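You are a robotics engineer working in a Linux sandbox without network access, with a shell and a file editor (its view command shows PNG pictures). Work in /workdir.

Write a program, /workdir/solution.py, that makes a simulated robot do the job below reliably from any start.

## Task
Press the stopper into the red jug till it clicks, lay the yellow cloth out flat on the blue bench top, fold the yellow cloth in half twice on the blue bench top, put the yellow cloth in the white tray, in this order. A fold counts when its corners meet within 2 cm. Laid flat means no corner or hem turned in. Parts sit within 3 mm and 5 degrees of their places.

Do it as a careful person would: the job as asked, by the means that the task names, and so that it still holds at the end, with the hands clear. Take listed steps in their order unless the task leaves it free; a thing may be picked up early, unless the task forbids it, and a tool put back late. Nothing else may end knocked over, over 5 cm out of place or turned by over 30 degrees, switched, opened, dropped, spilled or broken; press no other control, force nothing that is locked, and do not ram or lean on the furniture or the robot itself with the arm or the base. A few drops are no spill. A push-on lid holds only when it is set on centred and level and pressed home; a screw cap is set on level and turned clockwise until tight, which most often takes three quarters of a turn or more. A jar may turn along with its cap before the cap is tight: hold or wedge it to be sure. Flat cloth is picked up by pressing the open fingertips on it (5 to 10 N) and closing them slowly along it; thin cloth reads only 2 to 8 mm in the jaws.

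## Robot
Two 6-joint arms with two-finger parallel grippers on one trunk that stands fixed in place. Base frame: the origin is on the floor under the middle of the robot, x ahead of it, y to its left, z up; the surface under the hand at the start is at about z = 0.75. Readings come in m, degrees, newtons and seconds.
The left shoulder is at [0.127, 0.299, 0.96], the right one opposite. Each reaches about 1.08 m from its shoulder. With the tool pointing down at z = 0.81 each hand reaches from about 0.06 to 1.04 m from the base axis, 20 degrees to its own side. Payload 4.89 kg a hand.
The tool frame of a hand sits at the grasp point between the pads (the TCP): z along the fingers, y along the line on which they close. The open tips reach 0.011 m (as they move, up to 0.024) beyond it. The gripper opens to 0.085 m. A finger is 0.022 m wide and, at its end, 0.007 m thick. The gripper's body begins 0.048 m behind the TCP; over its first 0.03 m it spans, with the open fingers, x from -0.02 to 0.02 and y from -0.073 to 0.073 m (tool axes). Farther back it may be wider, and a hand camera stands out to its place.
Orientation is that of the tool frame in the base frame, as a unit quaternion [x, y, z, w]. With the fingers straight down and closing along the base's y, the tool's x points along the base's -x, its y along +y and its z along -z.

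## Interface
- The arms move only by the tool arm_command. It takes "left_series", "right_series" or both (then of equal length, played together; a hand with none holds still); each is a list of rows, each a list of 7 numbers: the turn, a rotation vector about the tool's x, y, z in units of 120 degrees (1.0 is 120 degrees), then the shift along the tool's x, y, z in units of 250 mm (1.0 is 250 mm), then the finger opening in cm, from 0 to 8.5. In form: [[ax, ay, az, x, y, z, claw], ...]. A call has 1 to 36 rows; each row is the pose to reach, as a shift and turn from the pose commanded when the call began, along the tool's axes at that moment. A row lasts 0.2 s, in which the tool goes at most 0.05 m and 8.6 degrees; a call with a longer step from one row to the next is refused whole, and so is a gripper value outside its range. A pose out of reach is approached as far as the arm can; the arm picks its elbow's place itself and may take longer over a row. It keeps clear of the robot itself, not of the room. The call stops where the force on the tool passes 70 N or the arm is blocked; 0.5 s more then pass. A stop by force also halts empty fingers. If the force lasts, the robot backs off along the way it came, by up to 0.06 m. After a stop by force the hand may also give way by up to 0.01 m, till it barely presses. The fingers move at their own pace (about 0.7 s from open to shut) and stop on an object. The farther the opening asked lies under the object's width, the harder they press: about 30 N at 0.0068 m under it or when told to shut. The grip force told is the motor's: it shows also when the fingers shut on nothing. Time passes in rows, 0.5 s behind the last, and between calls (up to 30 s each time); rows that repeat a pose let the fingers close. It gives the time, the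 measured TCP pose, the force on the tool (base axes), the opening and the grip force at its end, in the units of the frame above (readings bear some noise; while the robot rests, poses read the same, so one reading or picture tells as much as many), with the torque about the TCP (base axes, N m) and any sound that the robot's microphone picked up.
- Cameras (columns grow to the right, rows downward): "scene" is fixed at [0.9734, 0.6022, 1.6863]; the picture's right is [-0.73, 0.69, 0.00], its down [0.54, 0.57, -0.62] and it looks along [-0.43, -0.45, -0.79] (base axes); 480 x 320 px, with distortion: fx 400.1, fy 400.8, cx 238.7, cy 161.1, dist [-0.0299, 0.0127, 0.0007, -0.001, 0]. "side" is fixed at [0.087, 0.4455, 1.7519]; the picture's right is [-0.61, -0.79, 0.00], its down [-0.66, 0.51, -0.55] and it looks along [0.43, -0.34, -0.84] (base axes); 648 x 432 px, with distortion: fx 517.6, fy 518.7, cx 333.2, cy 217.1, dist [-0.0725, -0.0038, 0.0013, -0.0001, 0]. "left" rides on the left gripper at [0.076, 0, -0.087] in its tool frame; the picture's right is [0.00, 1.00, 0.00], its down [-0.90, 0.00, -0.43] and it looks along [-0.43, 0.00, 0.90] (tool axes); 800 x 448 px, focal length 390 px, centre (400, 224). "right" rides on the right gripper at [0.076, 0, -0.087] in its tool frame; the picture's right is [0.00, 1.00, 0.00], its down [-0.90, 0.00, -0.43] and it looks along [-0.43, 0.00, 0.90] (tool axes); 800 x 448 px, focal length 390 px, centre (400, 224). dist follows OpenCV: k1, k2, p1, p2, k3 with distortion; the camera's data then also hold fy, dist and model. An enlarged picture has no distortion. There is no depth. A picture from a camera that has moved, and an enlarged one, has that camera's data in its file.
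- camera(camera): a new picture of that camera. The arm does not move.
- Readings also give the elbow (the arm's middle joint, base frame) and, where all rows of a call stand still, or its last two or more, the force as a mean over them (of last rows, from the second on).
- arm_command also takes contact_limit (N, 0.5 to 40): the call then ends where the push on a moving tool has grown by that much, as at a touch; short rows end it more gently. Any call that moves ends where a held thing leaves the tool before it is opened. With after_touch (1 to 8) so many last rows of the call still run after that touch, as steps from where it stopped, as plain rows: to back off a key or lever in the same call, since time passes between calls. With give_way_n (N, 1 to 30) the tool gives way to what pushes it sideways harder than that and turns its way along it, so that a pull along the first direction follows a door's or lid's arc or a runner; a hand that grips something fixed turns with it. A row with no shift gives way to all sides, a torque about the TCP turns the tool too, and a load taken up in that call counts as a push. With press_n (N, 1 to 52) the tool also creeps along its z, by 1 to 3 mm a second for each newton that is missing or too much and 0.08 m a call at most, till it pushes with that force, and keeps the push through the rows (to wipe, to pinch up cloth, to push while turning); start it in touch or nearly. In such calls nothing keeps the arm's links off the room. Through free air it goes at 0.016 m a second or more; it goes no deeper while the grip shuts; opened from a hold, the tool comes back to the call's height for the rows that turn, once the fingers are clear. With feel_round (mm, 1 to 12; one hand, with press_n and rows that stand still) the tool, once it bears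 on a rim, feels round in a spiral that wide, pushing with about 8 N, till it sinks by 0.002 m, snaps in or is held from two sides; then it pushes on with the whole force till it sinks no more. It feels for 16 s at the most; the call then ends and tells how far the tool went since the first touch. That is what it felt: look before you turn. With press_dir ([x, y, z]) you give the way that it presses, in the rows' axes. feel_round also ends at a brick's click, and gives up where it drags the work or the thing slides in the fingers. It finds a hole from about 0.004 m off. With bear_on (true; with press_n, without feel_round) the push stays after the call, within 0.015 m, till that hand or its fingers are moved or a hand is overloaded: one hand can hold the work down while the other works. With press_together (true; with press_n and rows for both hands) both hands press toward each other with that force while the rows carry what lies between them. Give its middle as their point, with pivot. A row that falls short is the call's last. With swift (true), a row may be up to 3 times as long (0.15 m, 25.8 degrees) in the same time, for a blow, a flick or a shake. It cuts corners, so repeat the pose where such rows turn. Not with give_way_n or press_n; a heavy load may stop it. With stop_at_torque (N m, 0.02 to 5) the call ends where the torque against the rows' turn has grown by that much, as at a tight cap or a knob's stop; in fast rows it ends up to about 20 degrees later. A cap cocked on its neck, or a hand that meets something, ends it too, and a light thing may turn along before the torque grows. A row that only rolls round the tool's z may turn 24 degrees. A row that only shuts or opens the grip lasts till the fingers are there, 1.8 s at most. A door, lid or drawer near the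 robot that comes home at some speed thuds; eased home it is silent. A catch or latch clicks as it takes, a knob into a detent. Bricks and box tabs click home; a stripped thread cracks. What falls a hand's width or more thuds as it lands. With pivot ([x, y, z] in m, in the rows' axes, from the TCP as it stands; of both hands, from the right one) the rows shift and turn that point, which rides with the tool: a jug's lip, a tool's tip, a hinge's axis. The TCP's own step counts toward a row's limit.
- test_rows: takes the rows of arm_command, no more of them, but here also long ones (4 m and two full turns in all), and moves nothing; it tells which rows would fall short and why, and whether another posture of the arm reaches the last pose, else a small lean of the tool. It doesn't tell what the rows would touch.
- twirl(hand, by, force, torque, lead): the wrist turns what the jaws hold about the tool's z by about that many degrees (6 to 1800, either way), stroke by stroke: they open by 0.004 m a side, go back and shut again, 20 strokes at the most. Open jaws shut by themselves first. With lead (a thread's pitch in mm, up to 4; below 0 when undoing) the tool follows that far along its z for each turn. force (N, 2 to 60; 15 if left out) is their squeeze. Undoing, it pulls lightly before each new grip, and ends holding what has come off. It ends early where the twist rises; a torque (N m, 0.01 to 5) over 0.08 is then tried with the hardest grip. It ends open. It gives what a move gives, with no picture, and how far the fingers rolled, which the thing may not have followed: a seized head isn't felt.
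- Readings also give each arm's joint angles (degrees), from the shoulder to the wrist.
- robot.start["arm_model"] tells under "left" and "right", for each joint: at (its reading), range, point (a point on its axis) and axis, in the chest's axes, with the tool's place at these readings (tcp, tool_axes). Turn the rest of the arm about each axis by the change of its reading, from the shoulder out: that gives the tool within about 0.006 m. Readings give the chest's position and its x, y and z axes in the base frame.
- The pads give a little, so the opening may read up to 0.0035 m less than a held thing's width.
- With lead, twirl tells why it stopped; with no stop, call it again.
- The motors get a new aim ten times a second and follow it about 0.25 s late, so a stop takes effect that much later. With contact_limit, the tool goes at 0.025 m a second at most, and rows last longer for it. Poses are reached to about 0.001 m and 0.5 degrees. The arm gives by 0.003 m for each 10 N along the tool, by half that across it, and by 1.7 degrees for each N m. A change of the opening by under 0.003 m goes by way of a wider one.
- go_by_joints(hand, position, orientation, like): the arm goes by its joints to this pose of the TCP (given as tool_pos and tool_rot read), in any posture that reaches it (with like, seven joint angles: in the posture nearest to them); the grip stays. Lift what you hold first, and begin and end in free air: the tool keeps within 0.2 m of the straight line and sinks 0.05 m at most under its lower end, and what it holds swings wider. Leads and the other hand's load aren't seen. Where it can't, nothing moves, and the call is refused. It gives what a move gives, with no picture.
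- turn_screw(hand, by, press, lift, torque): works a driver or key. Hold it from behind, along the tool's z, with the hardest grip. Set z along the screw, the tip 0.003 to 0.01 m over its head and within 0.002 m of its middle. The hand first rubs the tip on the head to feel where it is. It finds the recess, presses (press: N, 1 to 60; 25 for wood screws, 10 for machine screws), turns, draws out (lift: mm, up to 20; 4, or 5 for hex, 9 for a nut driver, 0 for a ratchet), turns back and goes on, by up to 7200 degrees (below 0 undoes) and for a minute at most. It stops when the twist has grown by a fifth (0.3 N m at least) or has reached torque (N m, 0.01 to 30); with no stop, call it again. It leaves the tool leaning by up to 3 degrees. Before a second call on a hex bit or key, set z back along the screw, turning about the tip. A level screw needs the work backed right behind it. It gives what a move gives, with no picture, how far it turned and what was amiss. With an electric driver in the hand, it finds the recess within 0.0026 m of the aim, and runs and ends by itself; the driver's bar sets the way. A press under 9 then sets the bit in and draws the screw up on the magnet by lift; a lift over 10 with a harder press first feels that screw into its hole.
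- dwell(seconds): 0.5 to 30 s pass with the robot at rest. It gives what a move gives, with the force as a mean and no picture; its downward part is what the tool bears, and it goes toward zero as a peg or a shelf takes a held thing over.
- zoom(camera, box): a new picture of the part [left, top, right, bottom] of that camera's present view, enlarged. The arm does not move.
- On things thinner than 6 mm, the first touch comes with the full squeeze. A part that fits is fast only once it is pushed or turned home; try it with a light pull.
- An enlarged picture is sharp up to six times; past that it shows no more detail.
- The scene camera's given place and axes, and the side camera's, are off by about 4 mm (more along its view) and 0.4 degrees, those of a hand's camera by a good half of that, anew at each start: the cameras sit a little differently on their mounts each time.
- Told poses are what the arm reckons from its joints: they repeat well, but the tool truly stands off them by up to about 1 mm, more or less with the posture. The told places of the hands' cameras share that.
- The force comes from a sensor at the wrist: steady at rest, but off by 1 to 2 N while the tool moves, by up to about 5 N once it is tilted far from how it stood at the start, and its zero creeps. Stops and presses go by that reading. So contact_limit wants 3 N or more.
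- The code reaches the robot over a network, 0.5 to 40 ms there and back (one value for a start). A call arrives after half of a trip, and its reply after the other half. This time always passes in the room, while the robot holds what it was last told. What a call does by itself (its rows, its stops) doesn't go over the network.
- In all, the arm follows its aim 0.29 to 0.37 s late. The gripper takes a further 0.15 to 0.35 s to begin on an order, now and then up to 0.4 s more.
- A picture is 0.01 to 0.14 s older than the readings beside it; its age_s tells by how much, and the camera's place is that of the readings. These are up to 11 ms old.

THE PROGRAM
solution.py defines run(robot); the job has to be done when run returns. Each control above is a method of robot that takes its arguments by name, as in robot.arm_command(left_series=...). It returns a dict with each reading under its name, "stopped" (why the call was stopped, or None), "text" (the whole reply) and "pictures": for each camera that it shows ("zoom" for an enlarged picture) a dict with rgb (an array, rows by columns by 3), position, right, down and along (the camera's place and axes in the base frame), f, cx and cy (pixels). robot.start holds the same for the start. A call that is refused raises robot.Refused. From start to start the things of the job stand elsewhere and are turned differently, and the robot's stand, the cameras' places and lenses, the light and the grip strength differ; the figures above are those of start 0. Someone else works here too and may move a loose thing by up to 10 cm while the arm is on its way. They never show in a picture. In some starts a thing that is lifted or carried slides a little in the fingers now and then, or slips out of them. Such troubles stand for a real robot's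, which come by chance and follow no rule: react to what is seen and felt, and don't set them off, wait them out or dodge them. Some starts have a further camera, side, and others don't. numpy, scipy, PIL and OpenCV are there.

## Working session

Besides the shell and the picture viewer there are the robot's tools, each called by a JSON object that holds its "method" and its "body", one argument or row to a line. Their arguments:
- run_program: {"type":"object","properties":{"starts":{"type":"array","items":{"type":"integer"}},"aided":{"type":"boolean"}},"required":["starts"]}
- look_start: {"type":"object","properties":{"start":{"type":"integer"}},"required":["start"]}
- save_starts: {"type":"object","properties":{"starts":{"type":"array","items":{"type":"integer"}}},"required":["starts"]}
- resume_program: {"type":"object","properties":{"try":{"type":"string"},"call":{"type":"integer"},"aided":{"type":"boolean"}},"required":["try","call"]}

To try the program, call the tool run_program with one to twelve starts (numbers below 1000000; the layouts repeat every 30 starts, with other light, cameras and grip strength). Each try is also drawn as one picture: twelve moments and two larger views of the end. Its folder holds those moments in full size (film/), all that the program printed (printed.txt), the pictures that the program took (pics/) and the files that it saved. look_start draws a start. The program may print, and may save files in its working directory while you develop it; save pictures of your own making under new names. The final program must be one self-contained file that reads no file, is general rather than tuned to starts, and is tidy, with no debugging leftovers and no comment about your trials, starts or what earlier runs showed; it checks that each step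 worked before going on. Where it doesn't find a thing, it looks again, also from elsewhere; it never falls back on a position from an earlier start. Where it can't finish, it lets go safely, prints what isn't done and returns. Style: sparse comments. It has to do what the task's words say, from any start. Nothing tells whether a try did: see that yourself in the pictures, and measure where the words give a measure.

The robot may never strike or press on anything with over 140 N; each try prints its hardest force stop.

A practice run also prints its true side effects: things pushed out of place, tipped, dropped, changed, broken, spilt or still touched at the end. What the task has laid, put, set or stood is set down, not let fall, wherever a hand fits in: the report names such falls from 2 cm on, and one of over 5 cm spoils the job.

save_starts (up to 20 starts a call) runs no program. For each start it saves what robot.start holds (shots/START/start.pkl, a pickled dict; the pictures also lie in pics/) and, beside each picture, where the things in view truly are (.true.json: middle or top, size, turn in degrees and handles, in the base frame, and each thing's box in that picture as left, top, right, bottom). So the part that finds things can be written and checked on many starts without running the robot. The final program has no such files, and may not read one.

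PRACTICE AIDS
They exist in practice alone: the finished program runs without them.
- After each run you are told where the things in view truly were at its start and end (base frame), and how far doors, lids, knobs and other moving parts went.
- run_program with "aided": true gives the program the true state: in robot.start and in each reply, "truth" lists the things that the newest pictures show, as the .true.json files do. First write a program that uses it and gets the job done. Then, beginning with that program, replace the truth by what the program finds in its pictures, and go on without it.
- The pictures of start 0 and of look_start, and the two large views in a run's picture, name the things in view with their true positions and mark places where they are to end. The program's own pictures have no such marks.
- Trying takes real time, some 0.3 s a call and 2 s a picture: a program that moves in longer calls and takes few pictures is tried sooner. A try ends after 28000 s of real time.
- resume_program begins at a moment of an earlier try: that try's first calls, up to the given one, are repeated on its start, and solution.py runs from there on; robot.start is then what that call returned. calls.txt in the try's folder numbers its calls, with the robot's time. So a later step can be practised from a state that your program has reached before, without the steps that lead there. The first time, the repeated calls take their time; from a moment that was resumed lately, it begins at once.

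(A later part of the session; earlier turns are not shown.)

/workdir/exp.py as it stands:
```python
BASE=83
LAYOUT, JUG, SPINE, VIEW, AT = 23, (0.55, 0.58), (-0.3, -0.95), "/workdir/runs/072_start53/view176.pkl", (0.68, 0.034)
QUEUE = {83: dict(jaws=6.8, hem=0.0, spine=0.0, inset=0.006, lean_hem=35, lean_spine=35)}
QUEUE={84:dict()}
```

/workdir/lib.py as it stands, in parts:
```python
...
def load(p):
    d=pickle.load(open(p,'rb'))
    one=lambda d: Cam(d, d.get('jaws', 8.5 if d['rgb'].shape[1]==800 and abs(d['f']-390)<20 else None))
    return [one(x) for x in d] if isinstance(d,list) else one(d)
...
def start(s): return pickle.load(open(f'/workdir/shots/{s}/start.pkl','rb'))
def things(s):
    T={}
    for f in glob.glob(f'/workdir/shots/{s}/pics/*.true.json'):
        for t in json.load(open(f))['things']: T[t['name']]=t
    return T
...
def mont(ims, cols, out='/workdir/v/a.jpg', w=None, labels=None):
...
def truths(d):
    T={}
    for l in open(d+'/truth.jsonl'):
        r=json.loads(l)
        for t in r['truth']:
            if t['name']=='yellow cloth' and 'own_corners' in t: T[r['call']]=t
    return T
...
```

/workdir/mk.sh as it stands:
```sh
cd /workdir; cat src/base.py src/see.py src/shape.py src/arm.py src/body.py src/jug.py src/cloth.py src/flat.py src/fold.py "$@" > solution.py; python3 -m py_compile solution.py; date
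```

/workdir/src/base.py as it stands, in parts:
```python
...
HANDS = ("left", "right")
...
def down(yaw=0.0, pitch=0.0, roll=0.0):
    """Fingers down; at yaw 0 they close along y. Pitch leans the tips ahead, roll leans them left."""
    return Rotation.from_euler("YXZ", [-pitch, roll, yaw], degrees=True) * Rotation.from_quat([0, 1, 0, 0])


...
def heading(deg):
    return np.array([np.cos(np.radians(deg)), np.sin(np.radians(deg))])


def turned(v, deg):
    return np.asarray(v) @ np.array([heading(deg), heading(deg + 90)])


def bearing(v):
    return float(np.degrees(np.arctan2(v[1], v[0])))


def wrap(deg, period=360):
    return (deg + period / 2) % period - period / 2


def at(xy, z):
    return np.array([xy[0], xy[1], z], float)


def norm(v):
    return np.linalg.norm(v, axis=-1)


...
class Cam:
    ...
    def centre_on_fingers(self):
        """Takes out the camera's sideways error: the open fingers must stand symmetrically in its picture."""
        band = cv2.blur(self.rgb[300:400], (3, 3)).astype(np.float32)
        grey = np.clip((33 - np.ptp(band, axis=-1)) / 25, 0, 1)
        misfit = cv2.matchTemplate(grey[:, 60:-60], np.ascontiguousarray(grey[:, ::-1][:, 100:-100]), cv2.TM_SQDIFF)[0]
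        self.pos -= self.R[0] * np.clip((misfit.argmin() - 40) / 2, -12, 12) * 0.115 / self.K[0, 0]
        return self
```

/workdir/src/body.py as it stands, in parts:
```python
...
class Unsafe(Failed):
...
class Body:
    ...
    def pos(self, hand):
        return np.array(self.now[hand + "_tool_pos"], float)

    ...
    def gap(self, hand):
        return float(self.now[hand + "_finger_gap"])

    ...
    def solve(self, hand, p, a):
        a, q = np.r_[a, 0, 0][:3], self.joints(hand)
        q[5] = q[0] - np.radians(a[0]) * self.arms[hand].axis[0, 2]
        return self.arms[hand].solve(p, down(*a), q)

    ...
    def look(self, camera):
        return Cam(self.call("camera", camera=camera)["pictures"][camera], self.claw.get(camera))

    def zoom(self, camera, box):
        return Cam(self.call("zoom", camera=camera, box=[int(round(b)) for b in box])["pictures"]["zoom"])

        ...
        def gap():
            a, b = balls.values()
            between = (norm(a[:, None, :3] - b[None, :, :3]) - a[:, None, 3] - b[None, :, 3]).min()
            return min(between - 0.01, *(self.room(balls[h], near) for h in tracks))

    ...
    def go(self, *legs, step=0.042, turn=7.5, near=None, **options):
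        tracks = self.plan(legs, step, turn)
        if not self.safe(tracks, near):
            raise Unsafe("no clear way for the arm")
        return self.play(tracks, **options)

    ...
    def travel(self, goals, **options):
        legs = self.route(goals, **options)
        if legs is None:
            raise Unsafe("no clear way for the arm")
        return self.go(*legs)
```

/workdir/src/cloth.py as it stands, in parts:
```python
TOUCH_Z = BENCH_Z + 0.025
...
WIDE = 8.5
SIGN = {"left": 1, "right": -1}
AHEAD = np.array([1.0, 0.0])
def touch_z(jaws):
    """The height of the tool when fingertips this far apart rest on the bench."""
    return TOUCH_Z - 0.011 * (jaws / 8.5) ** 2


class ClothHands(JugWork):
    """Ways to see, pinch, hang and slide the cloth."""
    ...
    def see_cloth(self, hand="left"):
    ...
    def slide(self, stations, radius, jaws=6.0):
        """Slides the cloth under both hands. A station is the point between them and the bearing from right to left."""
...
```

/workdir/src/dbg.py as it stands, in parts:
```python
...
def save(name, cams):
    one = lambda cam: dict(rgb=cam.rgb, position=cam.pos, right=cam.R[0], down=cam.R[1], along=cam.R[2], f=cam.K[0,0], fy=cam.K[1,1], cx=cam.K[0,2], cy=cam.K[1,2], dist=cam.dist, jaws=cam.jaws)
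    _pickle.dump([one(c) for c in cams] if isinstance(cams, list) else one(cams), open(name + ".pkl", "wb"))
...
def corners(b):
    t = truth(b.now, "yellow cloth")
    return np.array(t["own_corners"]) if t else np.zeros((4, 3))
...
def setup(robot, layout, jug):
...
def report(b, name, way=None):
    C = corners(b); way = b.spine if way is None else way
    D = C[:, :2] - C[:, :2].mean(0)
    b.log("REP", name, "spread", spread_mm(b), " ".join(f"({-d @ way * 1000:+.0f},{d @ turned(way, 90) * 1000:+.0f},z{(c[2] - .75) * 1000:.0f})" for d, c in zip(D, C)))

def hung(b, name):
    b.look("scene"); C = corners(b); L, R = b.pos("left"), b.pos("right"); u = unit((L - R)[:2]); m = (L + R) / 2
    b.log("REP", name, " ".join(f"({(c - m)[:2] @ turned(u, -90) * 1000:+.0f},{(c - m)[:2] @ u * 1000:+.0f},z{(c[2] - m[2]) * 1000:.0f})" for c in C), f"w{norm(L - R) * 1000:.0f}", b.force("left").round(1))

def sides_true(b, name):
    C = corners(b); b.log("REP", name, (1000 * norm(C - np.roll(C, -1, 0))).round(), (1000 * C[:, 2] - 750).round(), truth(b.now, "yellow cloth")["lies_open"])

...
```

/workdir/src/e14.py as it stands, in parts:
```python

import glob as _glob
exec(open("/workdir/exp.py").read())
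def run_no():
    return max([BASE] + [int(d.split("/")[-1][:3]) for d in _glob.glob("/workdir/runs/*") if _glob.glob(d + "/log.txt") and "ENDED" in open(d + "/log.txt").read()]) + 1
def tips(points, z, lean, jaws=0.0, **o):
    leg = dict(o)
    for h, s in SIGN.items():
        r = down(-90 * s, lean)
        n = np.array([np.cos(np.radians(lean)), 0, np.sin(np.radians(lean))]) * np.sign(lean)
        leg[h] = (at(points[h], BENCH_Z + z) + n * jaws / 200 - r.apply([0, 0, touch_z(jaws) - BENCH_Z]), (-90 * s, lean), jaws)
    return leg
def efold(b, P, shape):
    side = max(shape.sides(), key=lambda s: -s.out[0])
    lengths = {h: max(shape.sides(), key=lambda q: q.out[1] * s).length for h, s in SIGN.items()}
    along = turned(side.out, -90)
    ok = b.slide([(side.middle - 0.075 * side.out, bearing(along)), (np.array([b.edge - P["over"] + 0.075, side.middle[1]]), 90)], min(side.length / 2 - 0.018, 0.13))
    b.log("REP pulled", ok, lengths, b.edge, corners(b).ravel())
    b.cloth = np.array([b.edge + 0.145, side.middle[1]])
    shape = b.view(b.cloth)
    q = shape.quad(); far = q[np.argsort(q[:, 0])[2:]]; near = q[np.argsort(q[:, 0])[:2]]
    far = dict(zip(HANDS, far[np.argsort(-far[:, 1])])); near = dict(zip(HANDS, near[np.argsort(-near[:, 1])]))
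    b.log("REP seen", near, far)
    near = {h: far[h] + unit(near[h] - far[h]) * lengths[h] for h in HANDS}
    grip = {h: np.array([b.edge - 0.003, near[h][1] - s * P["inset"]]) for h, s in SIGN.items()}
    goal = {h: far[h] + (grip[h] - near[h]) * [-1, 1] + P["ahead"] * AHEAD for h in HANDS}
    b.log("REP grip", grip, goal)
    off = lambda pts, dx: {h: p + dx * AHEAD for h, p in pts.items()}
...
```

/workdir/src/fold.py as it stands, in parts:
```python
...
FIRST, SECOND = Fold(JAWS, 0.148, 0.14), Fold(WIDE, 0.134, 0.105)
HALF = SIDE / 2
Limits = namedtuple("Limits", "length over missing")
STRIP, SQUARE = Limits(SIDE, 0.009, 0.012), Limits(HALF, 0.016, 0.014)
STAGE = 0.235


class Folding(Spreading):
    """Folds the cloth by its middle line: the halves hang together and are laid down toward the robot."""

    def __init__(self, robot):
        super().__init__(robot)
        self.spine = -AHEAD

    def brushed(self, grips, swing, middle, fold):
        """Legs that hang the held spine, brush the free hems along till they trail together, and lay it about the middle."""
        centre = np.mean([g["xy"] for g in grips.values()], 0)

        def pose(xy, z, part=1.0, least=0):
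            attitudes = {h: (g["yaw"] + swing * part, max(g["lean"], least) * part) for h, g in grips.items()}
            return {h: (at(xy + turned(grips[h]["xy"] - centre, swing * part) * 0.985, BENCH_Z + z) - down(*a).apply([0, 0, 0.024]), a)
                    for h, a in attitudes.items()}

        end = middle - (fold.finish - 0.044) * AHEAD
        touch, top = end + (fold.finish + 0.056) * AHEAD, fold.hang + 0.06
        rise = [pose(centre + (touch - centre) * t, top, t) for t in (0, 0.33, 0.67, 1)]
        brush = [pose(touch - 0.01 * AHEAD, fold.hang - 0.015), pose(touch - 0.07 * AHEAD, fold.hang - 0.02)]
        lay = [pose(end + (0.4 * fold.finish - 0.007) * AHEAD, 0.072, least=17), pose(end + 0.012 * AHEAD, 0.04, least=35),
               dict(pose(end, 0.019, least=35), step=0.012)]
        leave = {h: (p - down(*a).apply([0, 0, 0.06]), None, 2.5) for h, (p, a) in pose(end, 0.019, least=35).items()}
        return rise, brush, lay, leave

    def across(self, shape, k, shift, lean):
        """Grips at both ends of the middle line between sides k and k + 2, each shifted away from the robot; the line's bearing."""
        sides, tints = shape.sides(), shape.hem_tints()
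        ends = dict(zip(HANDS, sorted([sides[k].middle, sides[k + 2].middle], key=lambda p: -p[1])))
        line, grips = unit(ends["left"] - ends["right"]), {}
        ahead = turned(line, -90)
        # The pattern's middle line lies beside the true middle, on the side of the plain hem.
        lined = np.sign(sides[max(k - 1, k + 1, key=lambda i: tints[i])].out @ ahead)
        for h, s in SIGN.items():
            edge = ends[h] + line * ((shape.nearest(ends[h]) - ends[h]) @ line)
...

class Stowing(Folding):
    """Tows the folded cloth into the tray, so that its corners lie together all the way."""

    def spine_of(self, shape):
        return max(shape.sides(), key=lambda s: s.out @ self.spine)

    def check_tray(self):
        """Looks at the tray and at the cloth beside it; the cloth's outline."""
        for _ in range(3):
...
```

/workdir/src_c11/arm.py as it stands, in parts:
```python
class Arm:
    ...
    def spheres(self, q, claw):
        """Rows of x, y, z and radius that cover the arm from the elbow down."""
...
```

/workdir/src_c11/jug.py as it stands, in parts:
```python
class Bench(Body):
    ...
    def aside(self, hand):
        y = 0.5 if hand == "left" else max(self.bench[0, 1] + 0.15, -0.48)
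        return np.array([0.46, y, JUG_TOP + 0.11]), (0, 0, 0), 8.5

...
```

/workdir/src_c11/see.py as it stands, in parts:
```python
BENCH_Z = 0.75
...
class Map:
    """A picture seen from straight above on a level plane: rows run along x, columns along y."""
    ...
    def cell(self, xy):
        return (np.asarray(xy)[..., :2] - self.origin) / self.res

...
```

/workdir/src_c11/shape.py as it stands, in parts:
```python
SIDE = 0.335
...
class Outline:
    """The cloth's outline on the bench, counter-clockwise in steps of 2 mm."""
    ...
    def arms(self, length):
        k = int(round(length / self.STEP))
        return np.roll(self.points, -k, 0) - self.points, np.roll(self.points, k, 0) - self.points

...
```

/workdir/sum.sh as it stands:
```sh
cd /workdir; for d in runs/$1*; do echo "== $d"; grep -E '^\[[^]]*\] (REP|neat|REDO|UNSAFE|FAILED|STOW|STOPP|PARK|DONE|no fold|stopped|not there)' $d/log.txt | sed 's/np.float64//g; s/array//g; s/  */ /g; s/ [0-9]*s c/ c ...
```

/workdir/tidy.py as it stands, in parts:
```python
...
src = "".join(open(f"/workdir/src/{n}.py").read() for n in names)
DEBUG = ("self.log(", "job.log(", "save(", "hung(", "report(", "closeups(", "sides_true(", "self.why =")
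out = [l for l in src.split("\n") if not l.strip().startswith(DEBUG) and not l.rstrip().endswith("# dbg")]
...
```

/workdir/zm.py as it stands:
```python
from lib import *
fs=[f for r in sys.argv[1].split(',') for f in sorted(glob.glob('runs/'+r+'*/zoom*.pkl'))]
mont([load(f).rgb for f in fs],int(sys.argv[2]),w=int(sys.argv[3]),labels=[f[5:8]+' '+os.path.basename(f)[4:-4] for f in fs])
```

View /workdir/v/a.jpg

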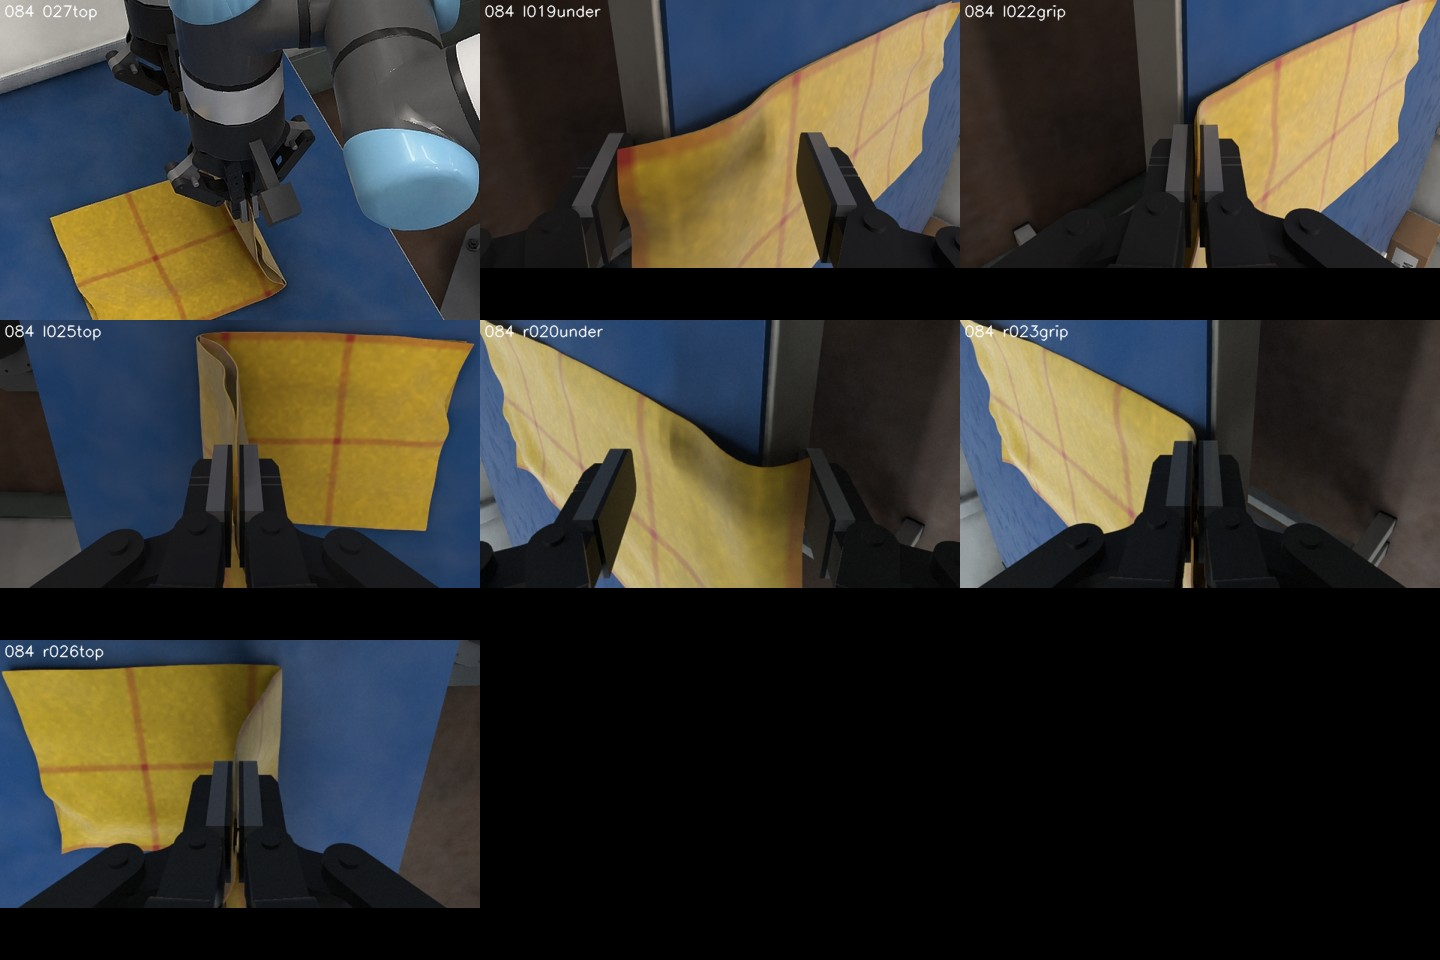

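```bash
cd /workdir; cat > t31.py <<'EOF'
from lib import *
for n in "body jug cloth".split(): exec(open(f'/workdir/src/{n}.py').read())
class R: start=start(23)
b=ClothHands(R())
for yaws in ((-90,90),(90,-90)):
  for half in (0.066,0.15):
    print('yaws',yaws,'half',half)
    for x in (0.33,0.4,0.53,0.62,0.68,0.72,0.76,0.80,0.84):
        ok=[]
        for lean in range(-60,61,5):
            q={}
            for (h,s),yaw in zip(SIGN.items(),yaws):
                p=np.array([x,0.03+s*half,0.759])-down(yaw,lean).apply([0,0,.025])
                q[h]=b.solve(h,p,(yaw,lean))
            if any(v is None for v in q.values()): ok.append('.'); continue
            a,c=(b.arms[h].spheres(q[h],2) for h in HANDS)
            g=(norm(a[:,None,:3]-c[None,:,:3])-a[:,None,3]-c[None,:,3]).min()
            ok.append('#' if g>0.016 else 'x')
        print(x,''.join(ok[:12]),ok[12],''.join(ok[13:]))
print(sorted(round(things(s)['blue bench top']['top'][0]-.345,2) for s in range(30)))
EOF
python3 t31.py
```

```text
yaws (-90, 90) half 0.066
0.33 ############ # ############
0.4 ############ # ############
0.53 ############ # ############
0.62 .########### # ############
0.68 ....######## # ############
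0.72 .....####### # ############
0.76 .......##### # ############
0.8 .........### # ############
0.84 ..........## # ############
yaws (-90, 90) half 0.15
0.33 ############ # ############
0.4 ############ # ############
0.53 ############ # ############
0.62 ############ # ############
0.68 ..########## # ############
0.72 ....######## # ############
0.76 ......###### # ############
0.8 .......##### # ############
0.84 .........### # ############
yaws (90, -90) half 0.066
0.33 xxxxxxxxxxxx x xxxxxxxxxxxx
0.4 xxxxxxxxxxxx x xxxxxxxxxxxx
0.53 xxxxxxxxxxxx x xxxxxxxxxxxx
0.62 .xxxxxxxxxxx x xxxxxxxxxxxx
0.68 ....xxxxxxxx x xxxxxxxxxxxx
0.72 .....xxxxxxx x xxxxxxxxxxxx
0.76 .......xxxxx x xxxxxxxxxxxx
0.8 .........xxx x xxxxxxxxxxxx
0.84 ..........xx x xxxxxxxxxxxx
yaws (90, -90) half 0.15
0.33 ############ # ############
0.4 ############ # ############
0.53 ############ # ############
0.62 ############ # ############
0.68 ..########## # ############
0.72 ....######## # ############
0.76 ......###### # ############
0.8 .......##### # ############
0.84 .........### # ############
[0.33, 0.33, 0.33, 0.33, 0.33, 0.33, 0.33, 0.33, 0.33, 0.38, 0.38, 0.38, 0.38, 0.38, 0.38, 0.43, 0.43, 0.43, 0.43, 0.48, 0.48, 0.48, 0.48, 0.48, 0.48, 0.48, 0.48, 0.53, 0.53, 0.53]
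```

```bash
cd /workdir; python3 - <<'EOF'
from lib import *
T=truths('runs/084_start53')
for c in sorted(T): print(c,np.array(T[c]['own_corners']).ravel())
ims=[load(f).rgb for f in sorted(glob.glob('runs/084_start53/hover*.pkl'))]
ims+=[load(f).rgb for f in sorted(glob.glob('runs/084_start53/zooml02[25]*.pkl'))]
mont(ims,2,w=700)
EOF
```

```text
1 [0.547 0.169 0.755 0.547 0.167 0.754 0.855 0.056 0.751 0.856 0.057 0.759]
2 [0.547 0.169 0.755 0.547 0.167 0.754 0.855 0.056 0.751 0.856 0.057 0.759]
3 [0.547 0.169 0.755 0.548 0.167 0.754 0.855 0.056 0.751 0.856 0.057 0.759]
4 [0.547 0.168 0.755 0.548 0.166 0.755 0.855 0.056 0.751 0.856 0.057 0.759]
5 [0.51  0.118 0.756 0.512 0.117 0.755 0.841 0.112 0.751 0.841 0.113 0.759]
6 [0.509 0.118 0.756 0.511 0.117 0.755 0.84  0.112 0.751 0.841 0.113 0.76 ]
7 [0.509 0.118 0.756 0.511 0.117 0.755 0.84  0.112 0.751 0.841 0.113 0.76 ]
8 [0.509 0.118 0.756 0.511 0.117 0.755 0.84  0.112 0.751 0.841 0.113 0.76 ]
9 [0.509 0.118 0.756 0.511 0.117 0.755 0.84  0.112 0.751 0.841 0.113 0.76 ]
10 [0.509 0.118 0.755 0.511 0.117 0.754 0.84  0.112 0.751 0.841 0.113 0.76 ]
11 [0.509 0.118 0.752 0.51  0.117 0.751 0.84  0.112 0.751 0.841 0.113 0.76 ]
12 [0.456 0.118 0.746 0.457 0.117 0.746 0.788 0.112 0.751 0.788 0.113 0.76 ]
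13 [0.456 0.119 0.743 0.457 0.117 0.743 0.788 0.112 0.751 0.788 0.113 0.76 ]
14 [0.456 0.119 0.743 0.457 0.117 0.743 0.788 0.112 0.751 0.788 0.113 0.76 ]
15 [0.456 0.119 0.743 0.457 0.117 0.743 0.788 0.112 0.751 0.788 0.113 0.76 ]
16 [0.456 0.119 0.743 0.457 0.117 0.743 0.788 0.112 0.751 0.788 0.113 0.76 ]
17 [0.456 0.119 0.743 0.457 0.117 0.743 0.788 0.112 0.751 0.788 0.113 0.76 ]
18 [0.456 0.119 0.743 0.457 0.117 0.743 0.788 0.112 0.751 0.788 0.113 0.76 ]
19 [0.461 0.118 0.741 0.463 0.117 0.742 0.788 0.112 0.751 0.788 0.113 0.76 ]
20 [0.461 0.118 0.741 0.463 0.117 0.742 0.788 0.112 0.751 0.788 0.113 0.76 ]
21 [0.461 0.118 0.741 0.463 0.117 0.742 0.788 0.112 0.751 0.788 0.113 0.76 ]
22 [0.456 0.118 0.775 0.458 0.102 0.772 0.781 0.115 0.751 0.781 0.117 0.76 ]
23 [0.456 0.118 0.775 0.458 0.102 0.772 0.781 0.115 0.751 0.781 0.117 0.76 ]
24 [0.456 0.118 0.775 0.458 0.102 0.772 0.781 0.115 0.751 0.781 0.117 0.76 ]
25 [0.632 0.115 0.904 0.63  0.099 0.902 0.781 0.115 0.751 0.781 0.116 0.76 ]
26 [0.632 0.115 0.904 0.631 0.099 0.902 0.781 0.115 0.751 0.781 0.116 0.76 ]
27 [0.632 0.115 0.904 0.631 0.099 0.902 0.781 0.115 0.751 0.781 0.116 0.76 ]
28 [0.632 0.115 0.904 0.631 0.099 0.902 0.781 0.115 0.751 0.781 0.116 0.76 ]
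```

View /workdir/v/a.jpg

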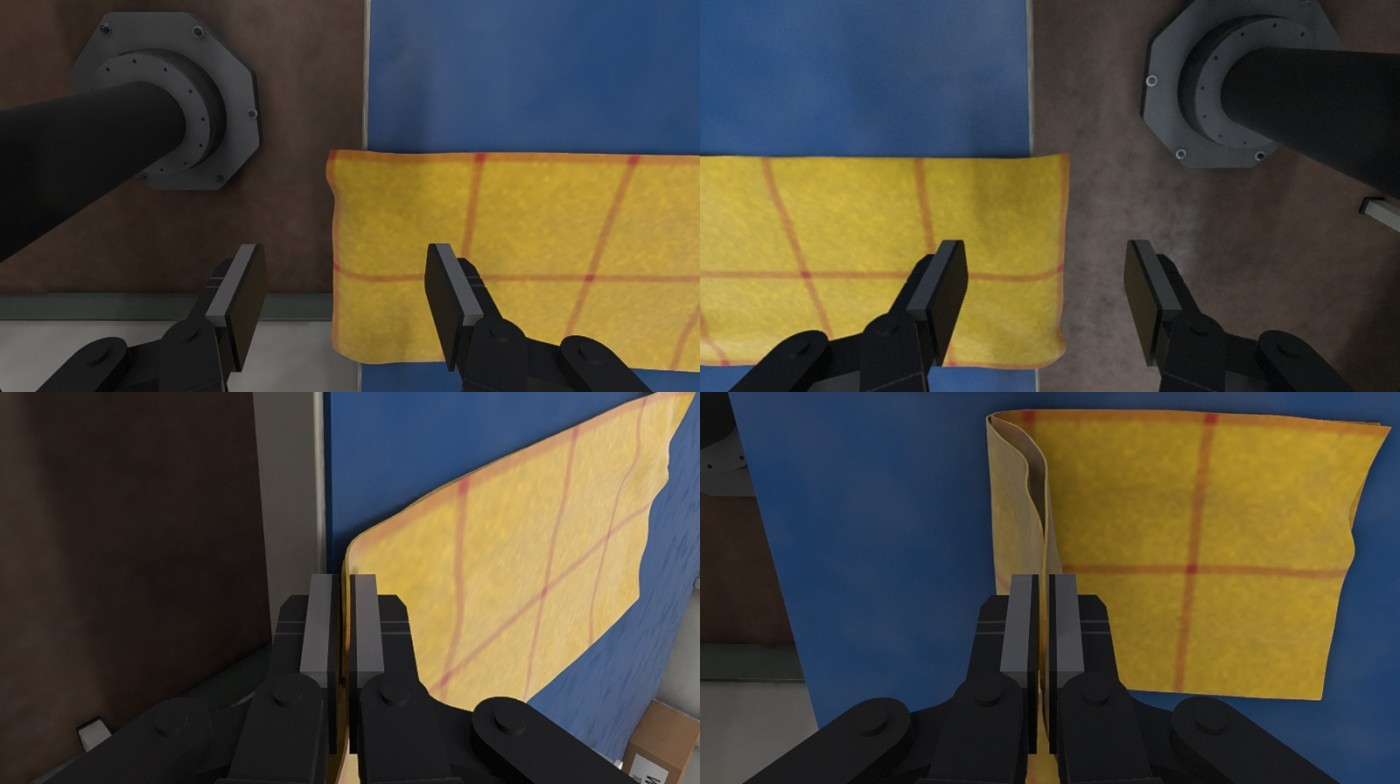

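```bash
cd /workdir; cp src/fold.py src/fold_old.py; python3 - <<'EOF'
p='src/fold.py'; s=open(p).read()
a=s.index('class Stowing')
head='''

HALF = SIDE / 2
OVERHANG = 0.025
STAGE = 0.235
V = dict(inset=0.024, ahead=0.0, z=0.008, end=-10, wipe=0.025, stretch=0.001, pics=())  # dbg


def border(cam, xy, way, tone, z=BENCH_Z + 0.002):
    """How far along the way from this point the tone falls off; None if it does not within 25 mm."""
    m = Map(cam, xy, 0.045, 0.0005, z)
    run = np.arange(-0.03, 0.0301, 0.0005)
    band = xy + run[:, None, None] * way + np.linspace(-0.014, 0.014, 15)[:, None] * turned(way, 90)
    values = np.median(ndimage.map_coordinates(tone(m), np.moveaxis(m.cell(band), -1, 0), order=1), 1)
    high, low = np.median(values[:10]), np.median(values[-10:])
    return run[(values > (high + low) / 2).sum() - 1] if high - low > 25 else None


def warmth(m):
    return m.rgb[..., 0] - m.rgb[..., 2]


class Folding(Spreading):
    """Folds the cloth by sliding one side out over the bench's front edge, where the fingers can take all its layers flat."""

    def __init__(self, robot):
        super().__init__(robot)
        self.spine = -AHEAD

    def square_up(self, shape, side):
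        """Turns the cloth on the bench till this side faces the robot."""
        turn = wrap(180 - bearing(side.out))
        depth = np.ptp(shape.quad() @ side.out)
        goal = np.array([self.edge + 0.035 + depth / 2, self.site[1]])
        line = 90 + 0.61 * turn
        if not self.slide([(shape.quad().mean(0), line - turn), (goal, line)], 0.1, 3.0):
            raise Unsafe("the cloth could not be turned")
        self.cloth = goal

    def jut_out(self, shape, side):
        """Slides this side out over the front edge; where the near and the far corners then lie."""
        middle, goal = side.middle - 0.075 * side.out, np.array([self.edge - OVERHANG + 0.075, self.site[1]])
        line = bearing(turned(side.out, -90))
        if not self.slide([(middle, line), (goal, 90)], side.length / 2 - 0.022):
            raise Unsafe("the cloth could not be slid to the edge")
        quad = goal + turned(shape.quad() - middle, 90 - line)
        return [dict(zip(HANDS, sorted(pair, key=lambda c: -c[1]))) for pair in np.split(quad[quad[:, 0].argsort()], 2)]

    def corner_seen(self, hand, xy, end, z):
        """The picture, and the corner as the end and the side next to it tell; None if they are not near xy."""
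        cam, side = self.look(hand).centre_on_fingers(), SIGN[hand] * heading(90)
        save(f"hover{self.ncall:03d}{hand}", cam)
        offsets = [border(cam, xy - 0.025 * side, end, warmth, z), border(cam, xy - 0.045 * end, side, warmth)]
        self.log("REP corner", hand, xy, offsets, corners(self).ravel())
        return cam, None if None in offsets else xy + offsets[0] * end + offsets[1] * side

    def fingertips(self, points, ahead, z, lean, jaws=0.0, **options):
        """A leg that puts the rear fingertip of each hand this far ahead of its point and above the bench."""
        across = np.insert(heading(lean), 1, 0) * jaws / 200
        return {**options, **{h: (at(points[h] + ahead * AHEAD, BENCH_Z + z) + across - down(-90 * s, lean).apply([0, 0, touch_z(jaws) - BENCH_Z]),
                                  (-90 * s, lean), jaws) for h, s in SIGN.items()}}

    def take_end(self, near):
        """Takes the jutting end by both corners: where the tips hold it and where the corners were, or None."""
        self.travel({h: (at(near[h] + [0.012, -s * 0.022], TOUCH_Z + 0.07), -90 * s, WIDE) for h, s in SIGN.items()})
        seen, edges = {}, []
        for h, s in SIGN.items():
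            cam, seen[h] = self.corner_seen(h, near[h], -AHEAD, BENCH_Z - 0.003)
            edges.append(border(cam, np.array([self.edge, near[h][1] + 0.04 * s]), -AHEAD, lambda m: 100 * np.clip(m.blue, 0, 1), BENCH_Z))
        self.log("REP edges", self.edge, edges)
        if None not in edges:
            self.edge -= np.mean(edges)
        if any(c is None or abs(self.edge - OVERHANG - c[0]) > 0.011 for c in seen.values()):
            return None
        grips = {h: np.array([self.edge - 0.003, seen[h][1] - s * V["inset"]]) for h, s in SIGN.items()}
        self.go(self.fingertips(grips, -0.035, 0.04, 45, 6.0), self.fingertips(grips, -0.035, -0.028, 45, 6.0),
                self.fingertips(grips, -0.01, -0.028, 45, 6.0, step=0.015), self.fingertips(grips, 0, 0.004, 45, 6.0, step=0.012),
                self.fingertips(grips, 0, 0.004, 45, rows=6, ease=True, rest=2))
        self.log("REP gripped", [(self.gap(h), self.now[h + "_gripper_force"]) for h in HANDS], corners(self).ravel())
        pics(self, "grip")
        return grips, seen

    def fold(self, shape, side):
        """Lays this side onto the opposite one; False if it could not be taken."""
        near, far = self.jut_out(shape, side)
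        self.cloth = np.mean([*near.values(), *far.values()], 0)
        taken = self.take_end(near)
        if taken is None:
            return False
        grips, near = taken

        def arc(part, z, lean, *jaws, **options):
            goals = {h: far[h] + (grips[h] - near[h]) * [-1, 1] + [V["ahead"], s * V["stretch"]] for h, s in SIGN.items()}
            return self.fingertips({h: grips[h] + (goals[h] - grips[h]) * part for h in HANDS}, 0, z, lean, *jaws, **options)

        self.go(arc(0.12, 0.045, 35), arc(0.35, 0.105, 15), arc(0.52, 0.125, 0, rest=1), step=0.025)
        hung(self, "top %s" % [self.gap(h) for h in HANDS])
        pics(self, "top")
        for h in HANDS:
            found = self.corner_seen(h, far[h], AHEAD, BENCH_Z + 0.002)[1]
            far[h] = far[h] if found is None else found
        self.go(arc(0.76, 0.088, V["end"]), arc(0.94, 0.032, V["end"]), arc(1, V["z"], V["end"], step=0.012, rest=1), step=0.022)
        pics(self, "laid")
        self.log("REP laid", corners(self).ravel())
        self.go(arc(1, V["z"], 5, 4.5, rows=4, ease=True, rest=1))
        pics(self, "open")
        self.go(arc(1 + V["wipe"] / 0.29, V["z"], 5, 4.5, step=0.012), arc(1.09, 0.07, 5, 4.5))
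        self.cloth = np.mean(list(far.values()), 0) - HALF / 2 * AHEAD
        return True

    def is_neat(self, shape, length, slack):
        """Whether the outline is a clean rectangle of the right size: layers that lie askew make it larger or ragged."""
        sides = sorted(shape.sides(), key=lambda s: s.length)
        excess = np.array([s.length for s in sides]) - [HALF, HALF, length, length]
        self.log("neat?", *(f"{bearing(s.out):.0f}:{s.length * 1000:.0f}/{s.ragged * 1000:.0f}/{s.missing * 1000:.0f}" for s in shape.sides()))
        report(self, "seen")
        return shape.whole and np.abs(excess).max() < 0.016 + slack and all(s.ragged < 0.009 + slack and s.missing < 0.016 + slack for s in sides)

    def halve(self, shape, is_whole):
        """Folds the longer sides in half; the new outline, or None if the cloth gets out of shape."""
        for _ in range(6):
            if not is_whole(shape):
                return None
            sides = shape.sides()
            ends = [s for k, s in enumerate(sides) if sides[k - 1].length > 0.75 * SIDE]
            side = min(ends, key=lambda s: s.out[0])
            if side.out[0] > -0.98 or side.middle[0] < self.edge + 0.008:
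                self.square_up(shape, side)
            elif self.fold(shape, side):
                return self.see_cloth()
            else:
                shape = self.see_cloth()
                self.square_up(shape, min(shape.sides(), key=lambda s: s.out[0]))
            shape = self.see_cloth()
        return None

    def fold_twice(self, shape, slack):
        """The outline of the folded cloth, or None if a fold came out badly."""
        sides_true(self, "flat")
        shape = self.halve(shape, lambda s: min(side.length for side in s.sides()) > SIDE - 0.03)
        shape = shape and self.halve(shape, lambda s: self.is_neat(s, SIDE, slack))
        self.spine = -AHEAD
        return shape if shape and self.is_neat(shape, HALF, slack) else None


'''
s=head+s[a:].replace('SQUARE','HALF')
open(p,'w').write(s)
open('src/dbg.py','a').write('''
def pics(b, n):
    if n in V["pics"]:
        for h in HANDS: save(f"zoom{h[0]}{b.ncall:03d}{n}", b.zoom(h, [200, 130, 600, 430]))
''')
s=open('tidy.py').read().replace('"hung(",','"hung(", "pics(",'); open('tidy.py','w').write(s)
open('src/e14.py','w').write('''
import glob as _glob
exec(open("/workdir/exp.py").read())
def run_no():
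    return max([BASE] + [int(d.split("/")[-1][:3]) for d in _glob.glob("/workdir/runs/*") if _glob.glob(d + "/log.txt") and "ENDED" in open(d + "/log.txt").read()]) + 1
@guarded
def run(robot):
    n = run_no()
    b = setup(robot, LAYOUT, JUG)
    try:
        V.update(QUEUE[n])
        b.log("REP", n, QUEUE[n])
        b.claw = dict(left=8.5, right=8.5)
        shape = Outline([Cam(p, 8.5) for p in _pickle.load(open(VIEW, "rb"))], np.array(AT), 0.32, b.bench)
        b.look("scene"); b.log("REP start", corners(b).ravel())
        shape = b.halve(shape, lambda s: True)
        if V.get("twice"):
            b.is_neat(shape, SIDE, 0); save(f"zoomm{b.ncall:03d}strip", b.zoom("left", [200, 60, 600, 360])); shape = b.halve(shape, lambda s: True)
        b.is_neat(shape, HALF, 0)
        b.travel({"left": (at(b.cloth + [-0.02, 0], BENCH_Z + 0.2), 0, 8.5), "right": b.aside("right")})
        save(f"zoomm{b.ncall:03d}end", b.zoom("left", [220, 30, 580, 300])); b.look("left"); report(b, "pack", -AHEAD)
    except Unsafe:
        b.log("REP unsafe", b.why); raise
    finally:
        b.log("ENDED")
''')
EOF
echo 'QUEUE={85:dict(pics=("grip","laid","open"))}' >> exp.py; sh mk.sh src/dbg.py src/e14.py
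```

```text
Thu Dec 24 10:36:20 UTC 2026
```

{"method": "resume_program", "body": {
  "try": "072_start53",
  "call": 176,
  "aided": true
}}

```text
start 53: the program ran to its end; ended at 411 s after 23 calls; force stops 0; side effects: pc cloth is still touched; picture: runs/085_start53/film.png
truly, at the start (base frame, m): small red jug middle [0.616, 0.257, 0.842], turned 102.0 degrees; small black stopper middle [0.545, 0.423, 0.77], turned -47.0 degrees; yellow cloth middle [0.773, 0.261, 0.77], its own corners [[0.675, 0.286, 0.754], [0.728, 0.163, 0.751], [0.763, 0.218, 0.782], [0.804, 0.327, 0.751]], 29% lying open; blue bench top top [0.825, -0.02, 0.75], turned -90.0 degrees; tray top [0.695, -0.34, 0.754], turned -90.0 degrees; white tray middle [0.695, -0.34, 0.766], turned -90.0 degrees
truly, at the end (base frame, m): small red jug middle [0.547, 0.504, 0.842], turned 102.0 degrees; small black stopper middle [0.545, 0.515, 0.931], turned -48.0 degrees; yellow cloth middle [0.66, 0.043, 0.788], its own corners [[0.625, 0.119, 0.902], [0.622, 0.114, 0.895], [0.777, 0.12, 0.751], [0.776, 0.121, 0.76]], 28% lying open; blue bench top top [0.825, -0.02, 0.75], turned -90.0 degrees; tray top [0.695, -0.34, 0.754], turned -90.0 degrees; white tray middle [0.695, -0.34, 0.766], turned -90.0 degrees
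EXC
```

```bash
cd /workdir; sed -i 's/cut -c1-170/cut -c1-200/' sum.sh; sh sum.sh 085; python3 zm.py 085 4 400
```

```text
== runs/085_start53
[375.1 c0] REP 85 {'pics': ('grip', 'laid', 'open')}
[375.1 c1] REP start [0.547 0.169 0.755 0.547 0.167 0.754 0.855 0.056 0.751 0.856 0.057 0.759]
[402.4 c15] REP corner left [0.455 0.1187] [(0.0020000000000000295), (-0.0014999999999999736)] [0.455 0.119 0.741 0.456 0.118 0.74 0.785 0.117 0.751 0.785 0.118 0.76 ]
[402.4 c16] REP corner right [ 0.455 -0.0487] [(0.00250000000000003), (-0.005499999999999977)] [0.455 0.119 0.741 0.456 0.118 0.74 0.785 0.117 0.751 0.785 0.118 0.76 ]
[402.4 c16] REP edges 0.48 [(0.008000000000000035), (0.006000000000000033)]
[407.7 c17] REP gripped [(0.0108, 27.6), (0.0108, 27.4)] [0.45 0.117 0.771 0.454 0.113 0.766 0.777 0.12 0.751 0.776 0.121 0.76 ]
[410.9 c21] REP top [0.0108, 0.0108] (+1,+83,z1) (-2,+78,z-6) (+153,+75,z-150) (+152,+76,z-141) w115 [-0.4 -5.4 0. ]
[410.9 c22] REP corner left [0.7854 0.1201] [(-0.00799999999999998), (-0.0014999999999999736)] [0.625 0.119 0.902 0.622 0.114 0.895 0.777 0.12 0.751 0.776 0.121 0.76 ]
[410.9 c23] REP corner right [ 0.7985 -0.048 ] [(-0.013999999999999985), (-0.012499999999999983)] [0.625 0.119 0.902 0.622 0.114 0.895 0.777 0.12 0.751 0.776 0.121 0.76 ]
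[410.9 c23] REP unsafe ('gap', (0.004948450153941403), [(0.3045937281939595), (0.184975632667467)], ((([0.6776, 0.0947, 0.8722]), ([-89.9798, -7.5405, -0. ]), 0.0), (([ 0.683 , -0.0157, 0.8722]), ([90
    self.go(arc(0.76, 0.088, V["end"]), arc(0.94, 0.032, V["end"]), arc(1, V["z"], V["end"], step=0.012, rest=1), step=0.022)
    ~~~~~~~^^^^^^^^^^^^^^^^^^^^^^^^^^^^^^^^^^^^^^^^^^^^^^^^^^^^^^^^^^^^^^^^^^^^^^^^^^^^^^^^^^^^^^^^^^^^^^^^^^^^^^^^^^^^^^^^^^
  File "solution.py", line 621, in go
    raise Unsafe("no clear way for the arm")
<run_path>.Unsafe: no clear way for the arm
```

View /workdir/v/a.jpg

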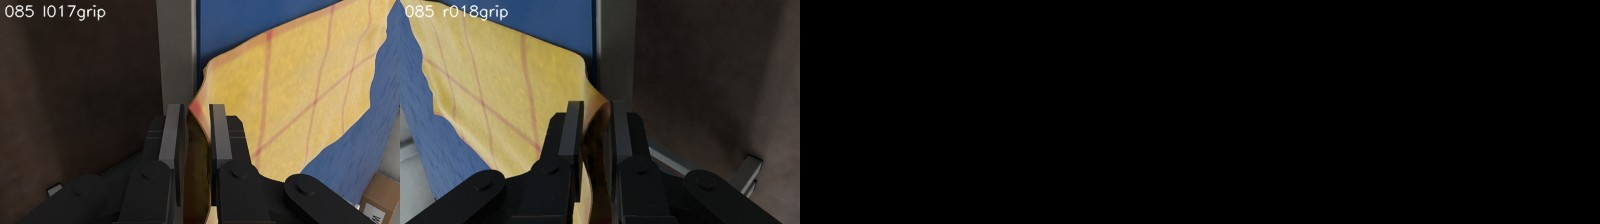

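```bash
cd /workdir; grep -E "^ +c(12|13|14|17|20) " runs/085_start53/log.txt | cut -c1-330; python3 - <<'EOF'
from lib import *
print(things(23)['blue bench top'])
ims=[]
for f in sorted(glob.glob('runs/08[45]_start53/hover*.pkl'))[:4]:
    c=load(f); p0=c.pos.copy()
    m=Map(c,(0.48,0.12 if 'left' in f else -0.05),0.06,0.0003); im=m.rgb.astype(np.uint8)[::-1,::-1].copy()
    im[200,::4]=255; ims.append(im); print(f,c.jaws,c.centre_on_fingers().pos-p0)
ims+=[load(f).rgb for f in sorted(glob.glob('runs/085_start53/zoom*.pkl'))]
mont(ims[:4],4,'/workdir/v/b.jpg',w=400); mont([np.hstack(ims[:4]),np.hstack([cv2.resize(i,(802,450)) for i in ims[4:]])],1)
EOF
```

```text
      c12 t399.2 {'press_n': 4} l:7 p[0.5303 0.0974 0.7704] a[-90.   0.   0.] f[1.7 0.9 5. ] g0.0607 0.7 r:7 p[ 0.5299 -0.0265  0.7702] a[90.  0.  0.] f[0.8 0.7 2.8] g0.06 0.5 
      c13 t400.5 {} l:3 p[0.5298 0.0979 0.8179] a[-90.   0.   0.] f[-0.1  1.  -0.8] g0.0605 0.1 r:3 p[ 0.5301 -0.0274  0.8185] a[90.  0. -0.] f[0.2 0.3 0. ] g0.06 0.1 
      c14 t402.4 {} l:6 p[0.4669 0.0963 0.8459] a[-90.  -0.  -0.] f[-0.6  0.8  0.2] g0.0852 0.1 r:6 p[ 0.467  -0.0262  0.8455] a[90. -0. -0.] f[1.  0.3 0.8] g0.0847 0.0 
      c17 t407.7 {} l:22 p[0.4523 0.0934 0.7719] a[-90.  45.  -0.] f[-1.7 -2.1 -1.1] g0.0108 27.6 r:22 p[ 0.452  -0.0189  0.7717] a[90. 45.  0.] f[-0.4  1.1  2.2] g0.0108 27.4 
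      c20 t410.9 {} l:12 p[0.6254 0.0937 0.9011] a[-90.  -0.  -0.] f[-0.4 -5.4  0. ] g0.0108 28.2 r:12 p[ 0.6321 -0.0207  0.9011] a[90. -0.  0.] f[-0.4  5.9  0.1] g0.0108 28.1 
{'name': 'blue bench top', 'top': [0.825, -0.02, 0.75], 'size': [1.21, 0.69], 'yaw': -90.0}
runs/084_start53/hover016left.pkl 6.0 [-0.004 -0.     0.   ]
runs/084_start53/hover017right.pkl 6.0 [-0.001 -0.    -0.   ]
runs/085_start53/hover015left.pkl 8.5 [-0.004  0.     0.   ]
runs/085_start53/hover016right.pkl 8.5 [-0.004 -0.     0.   ]
```

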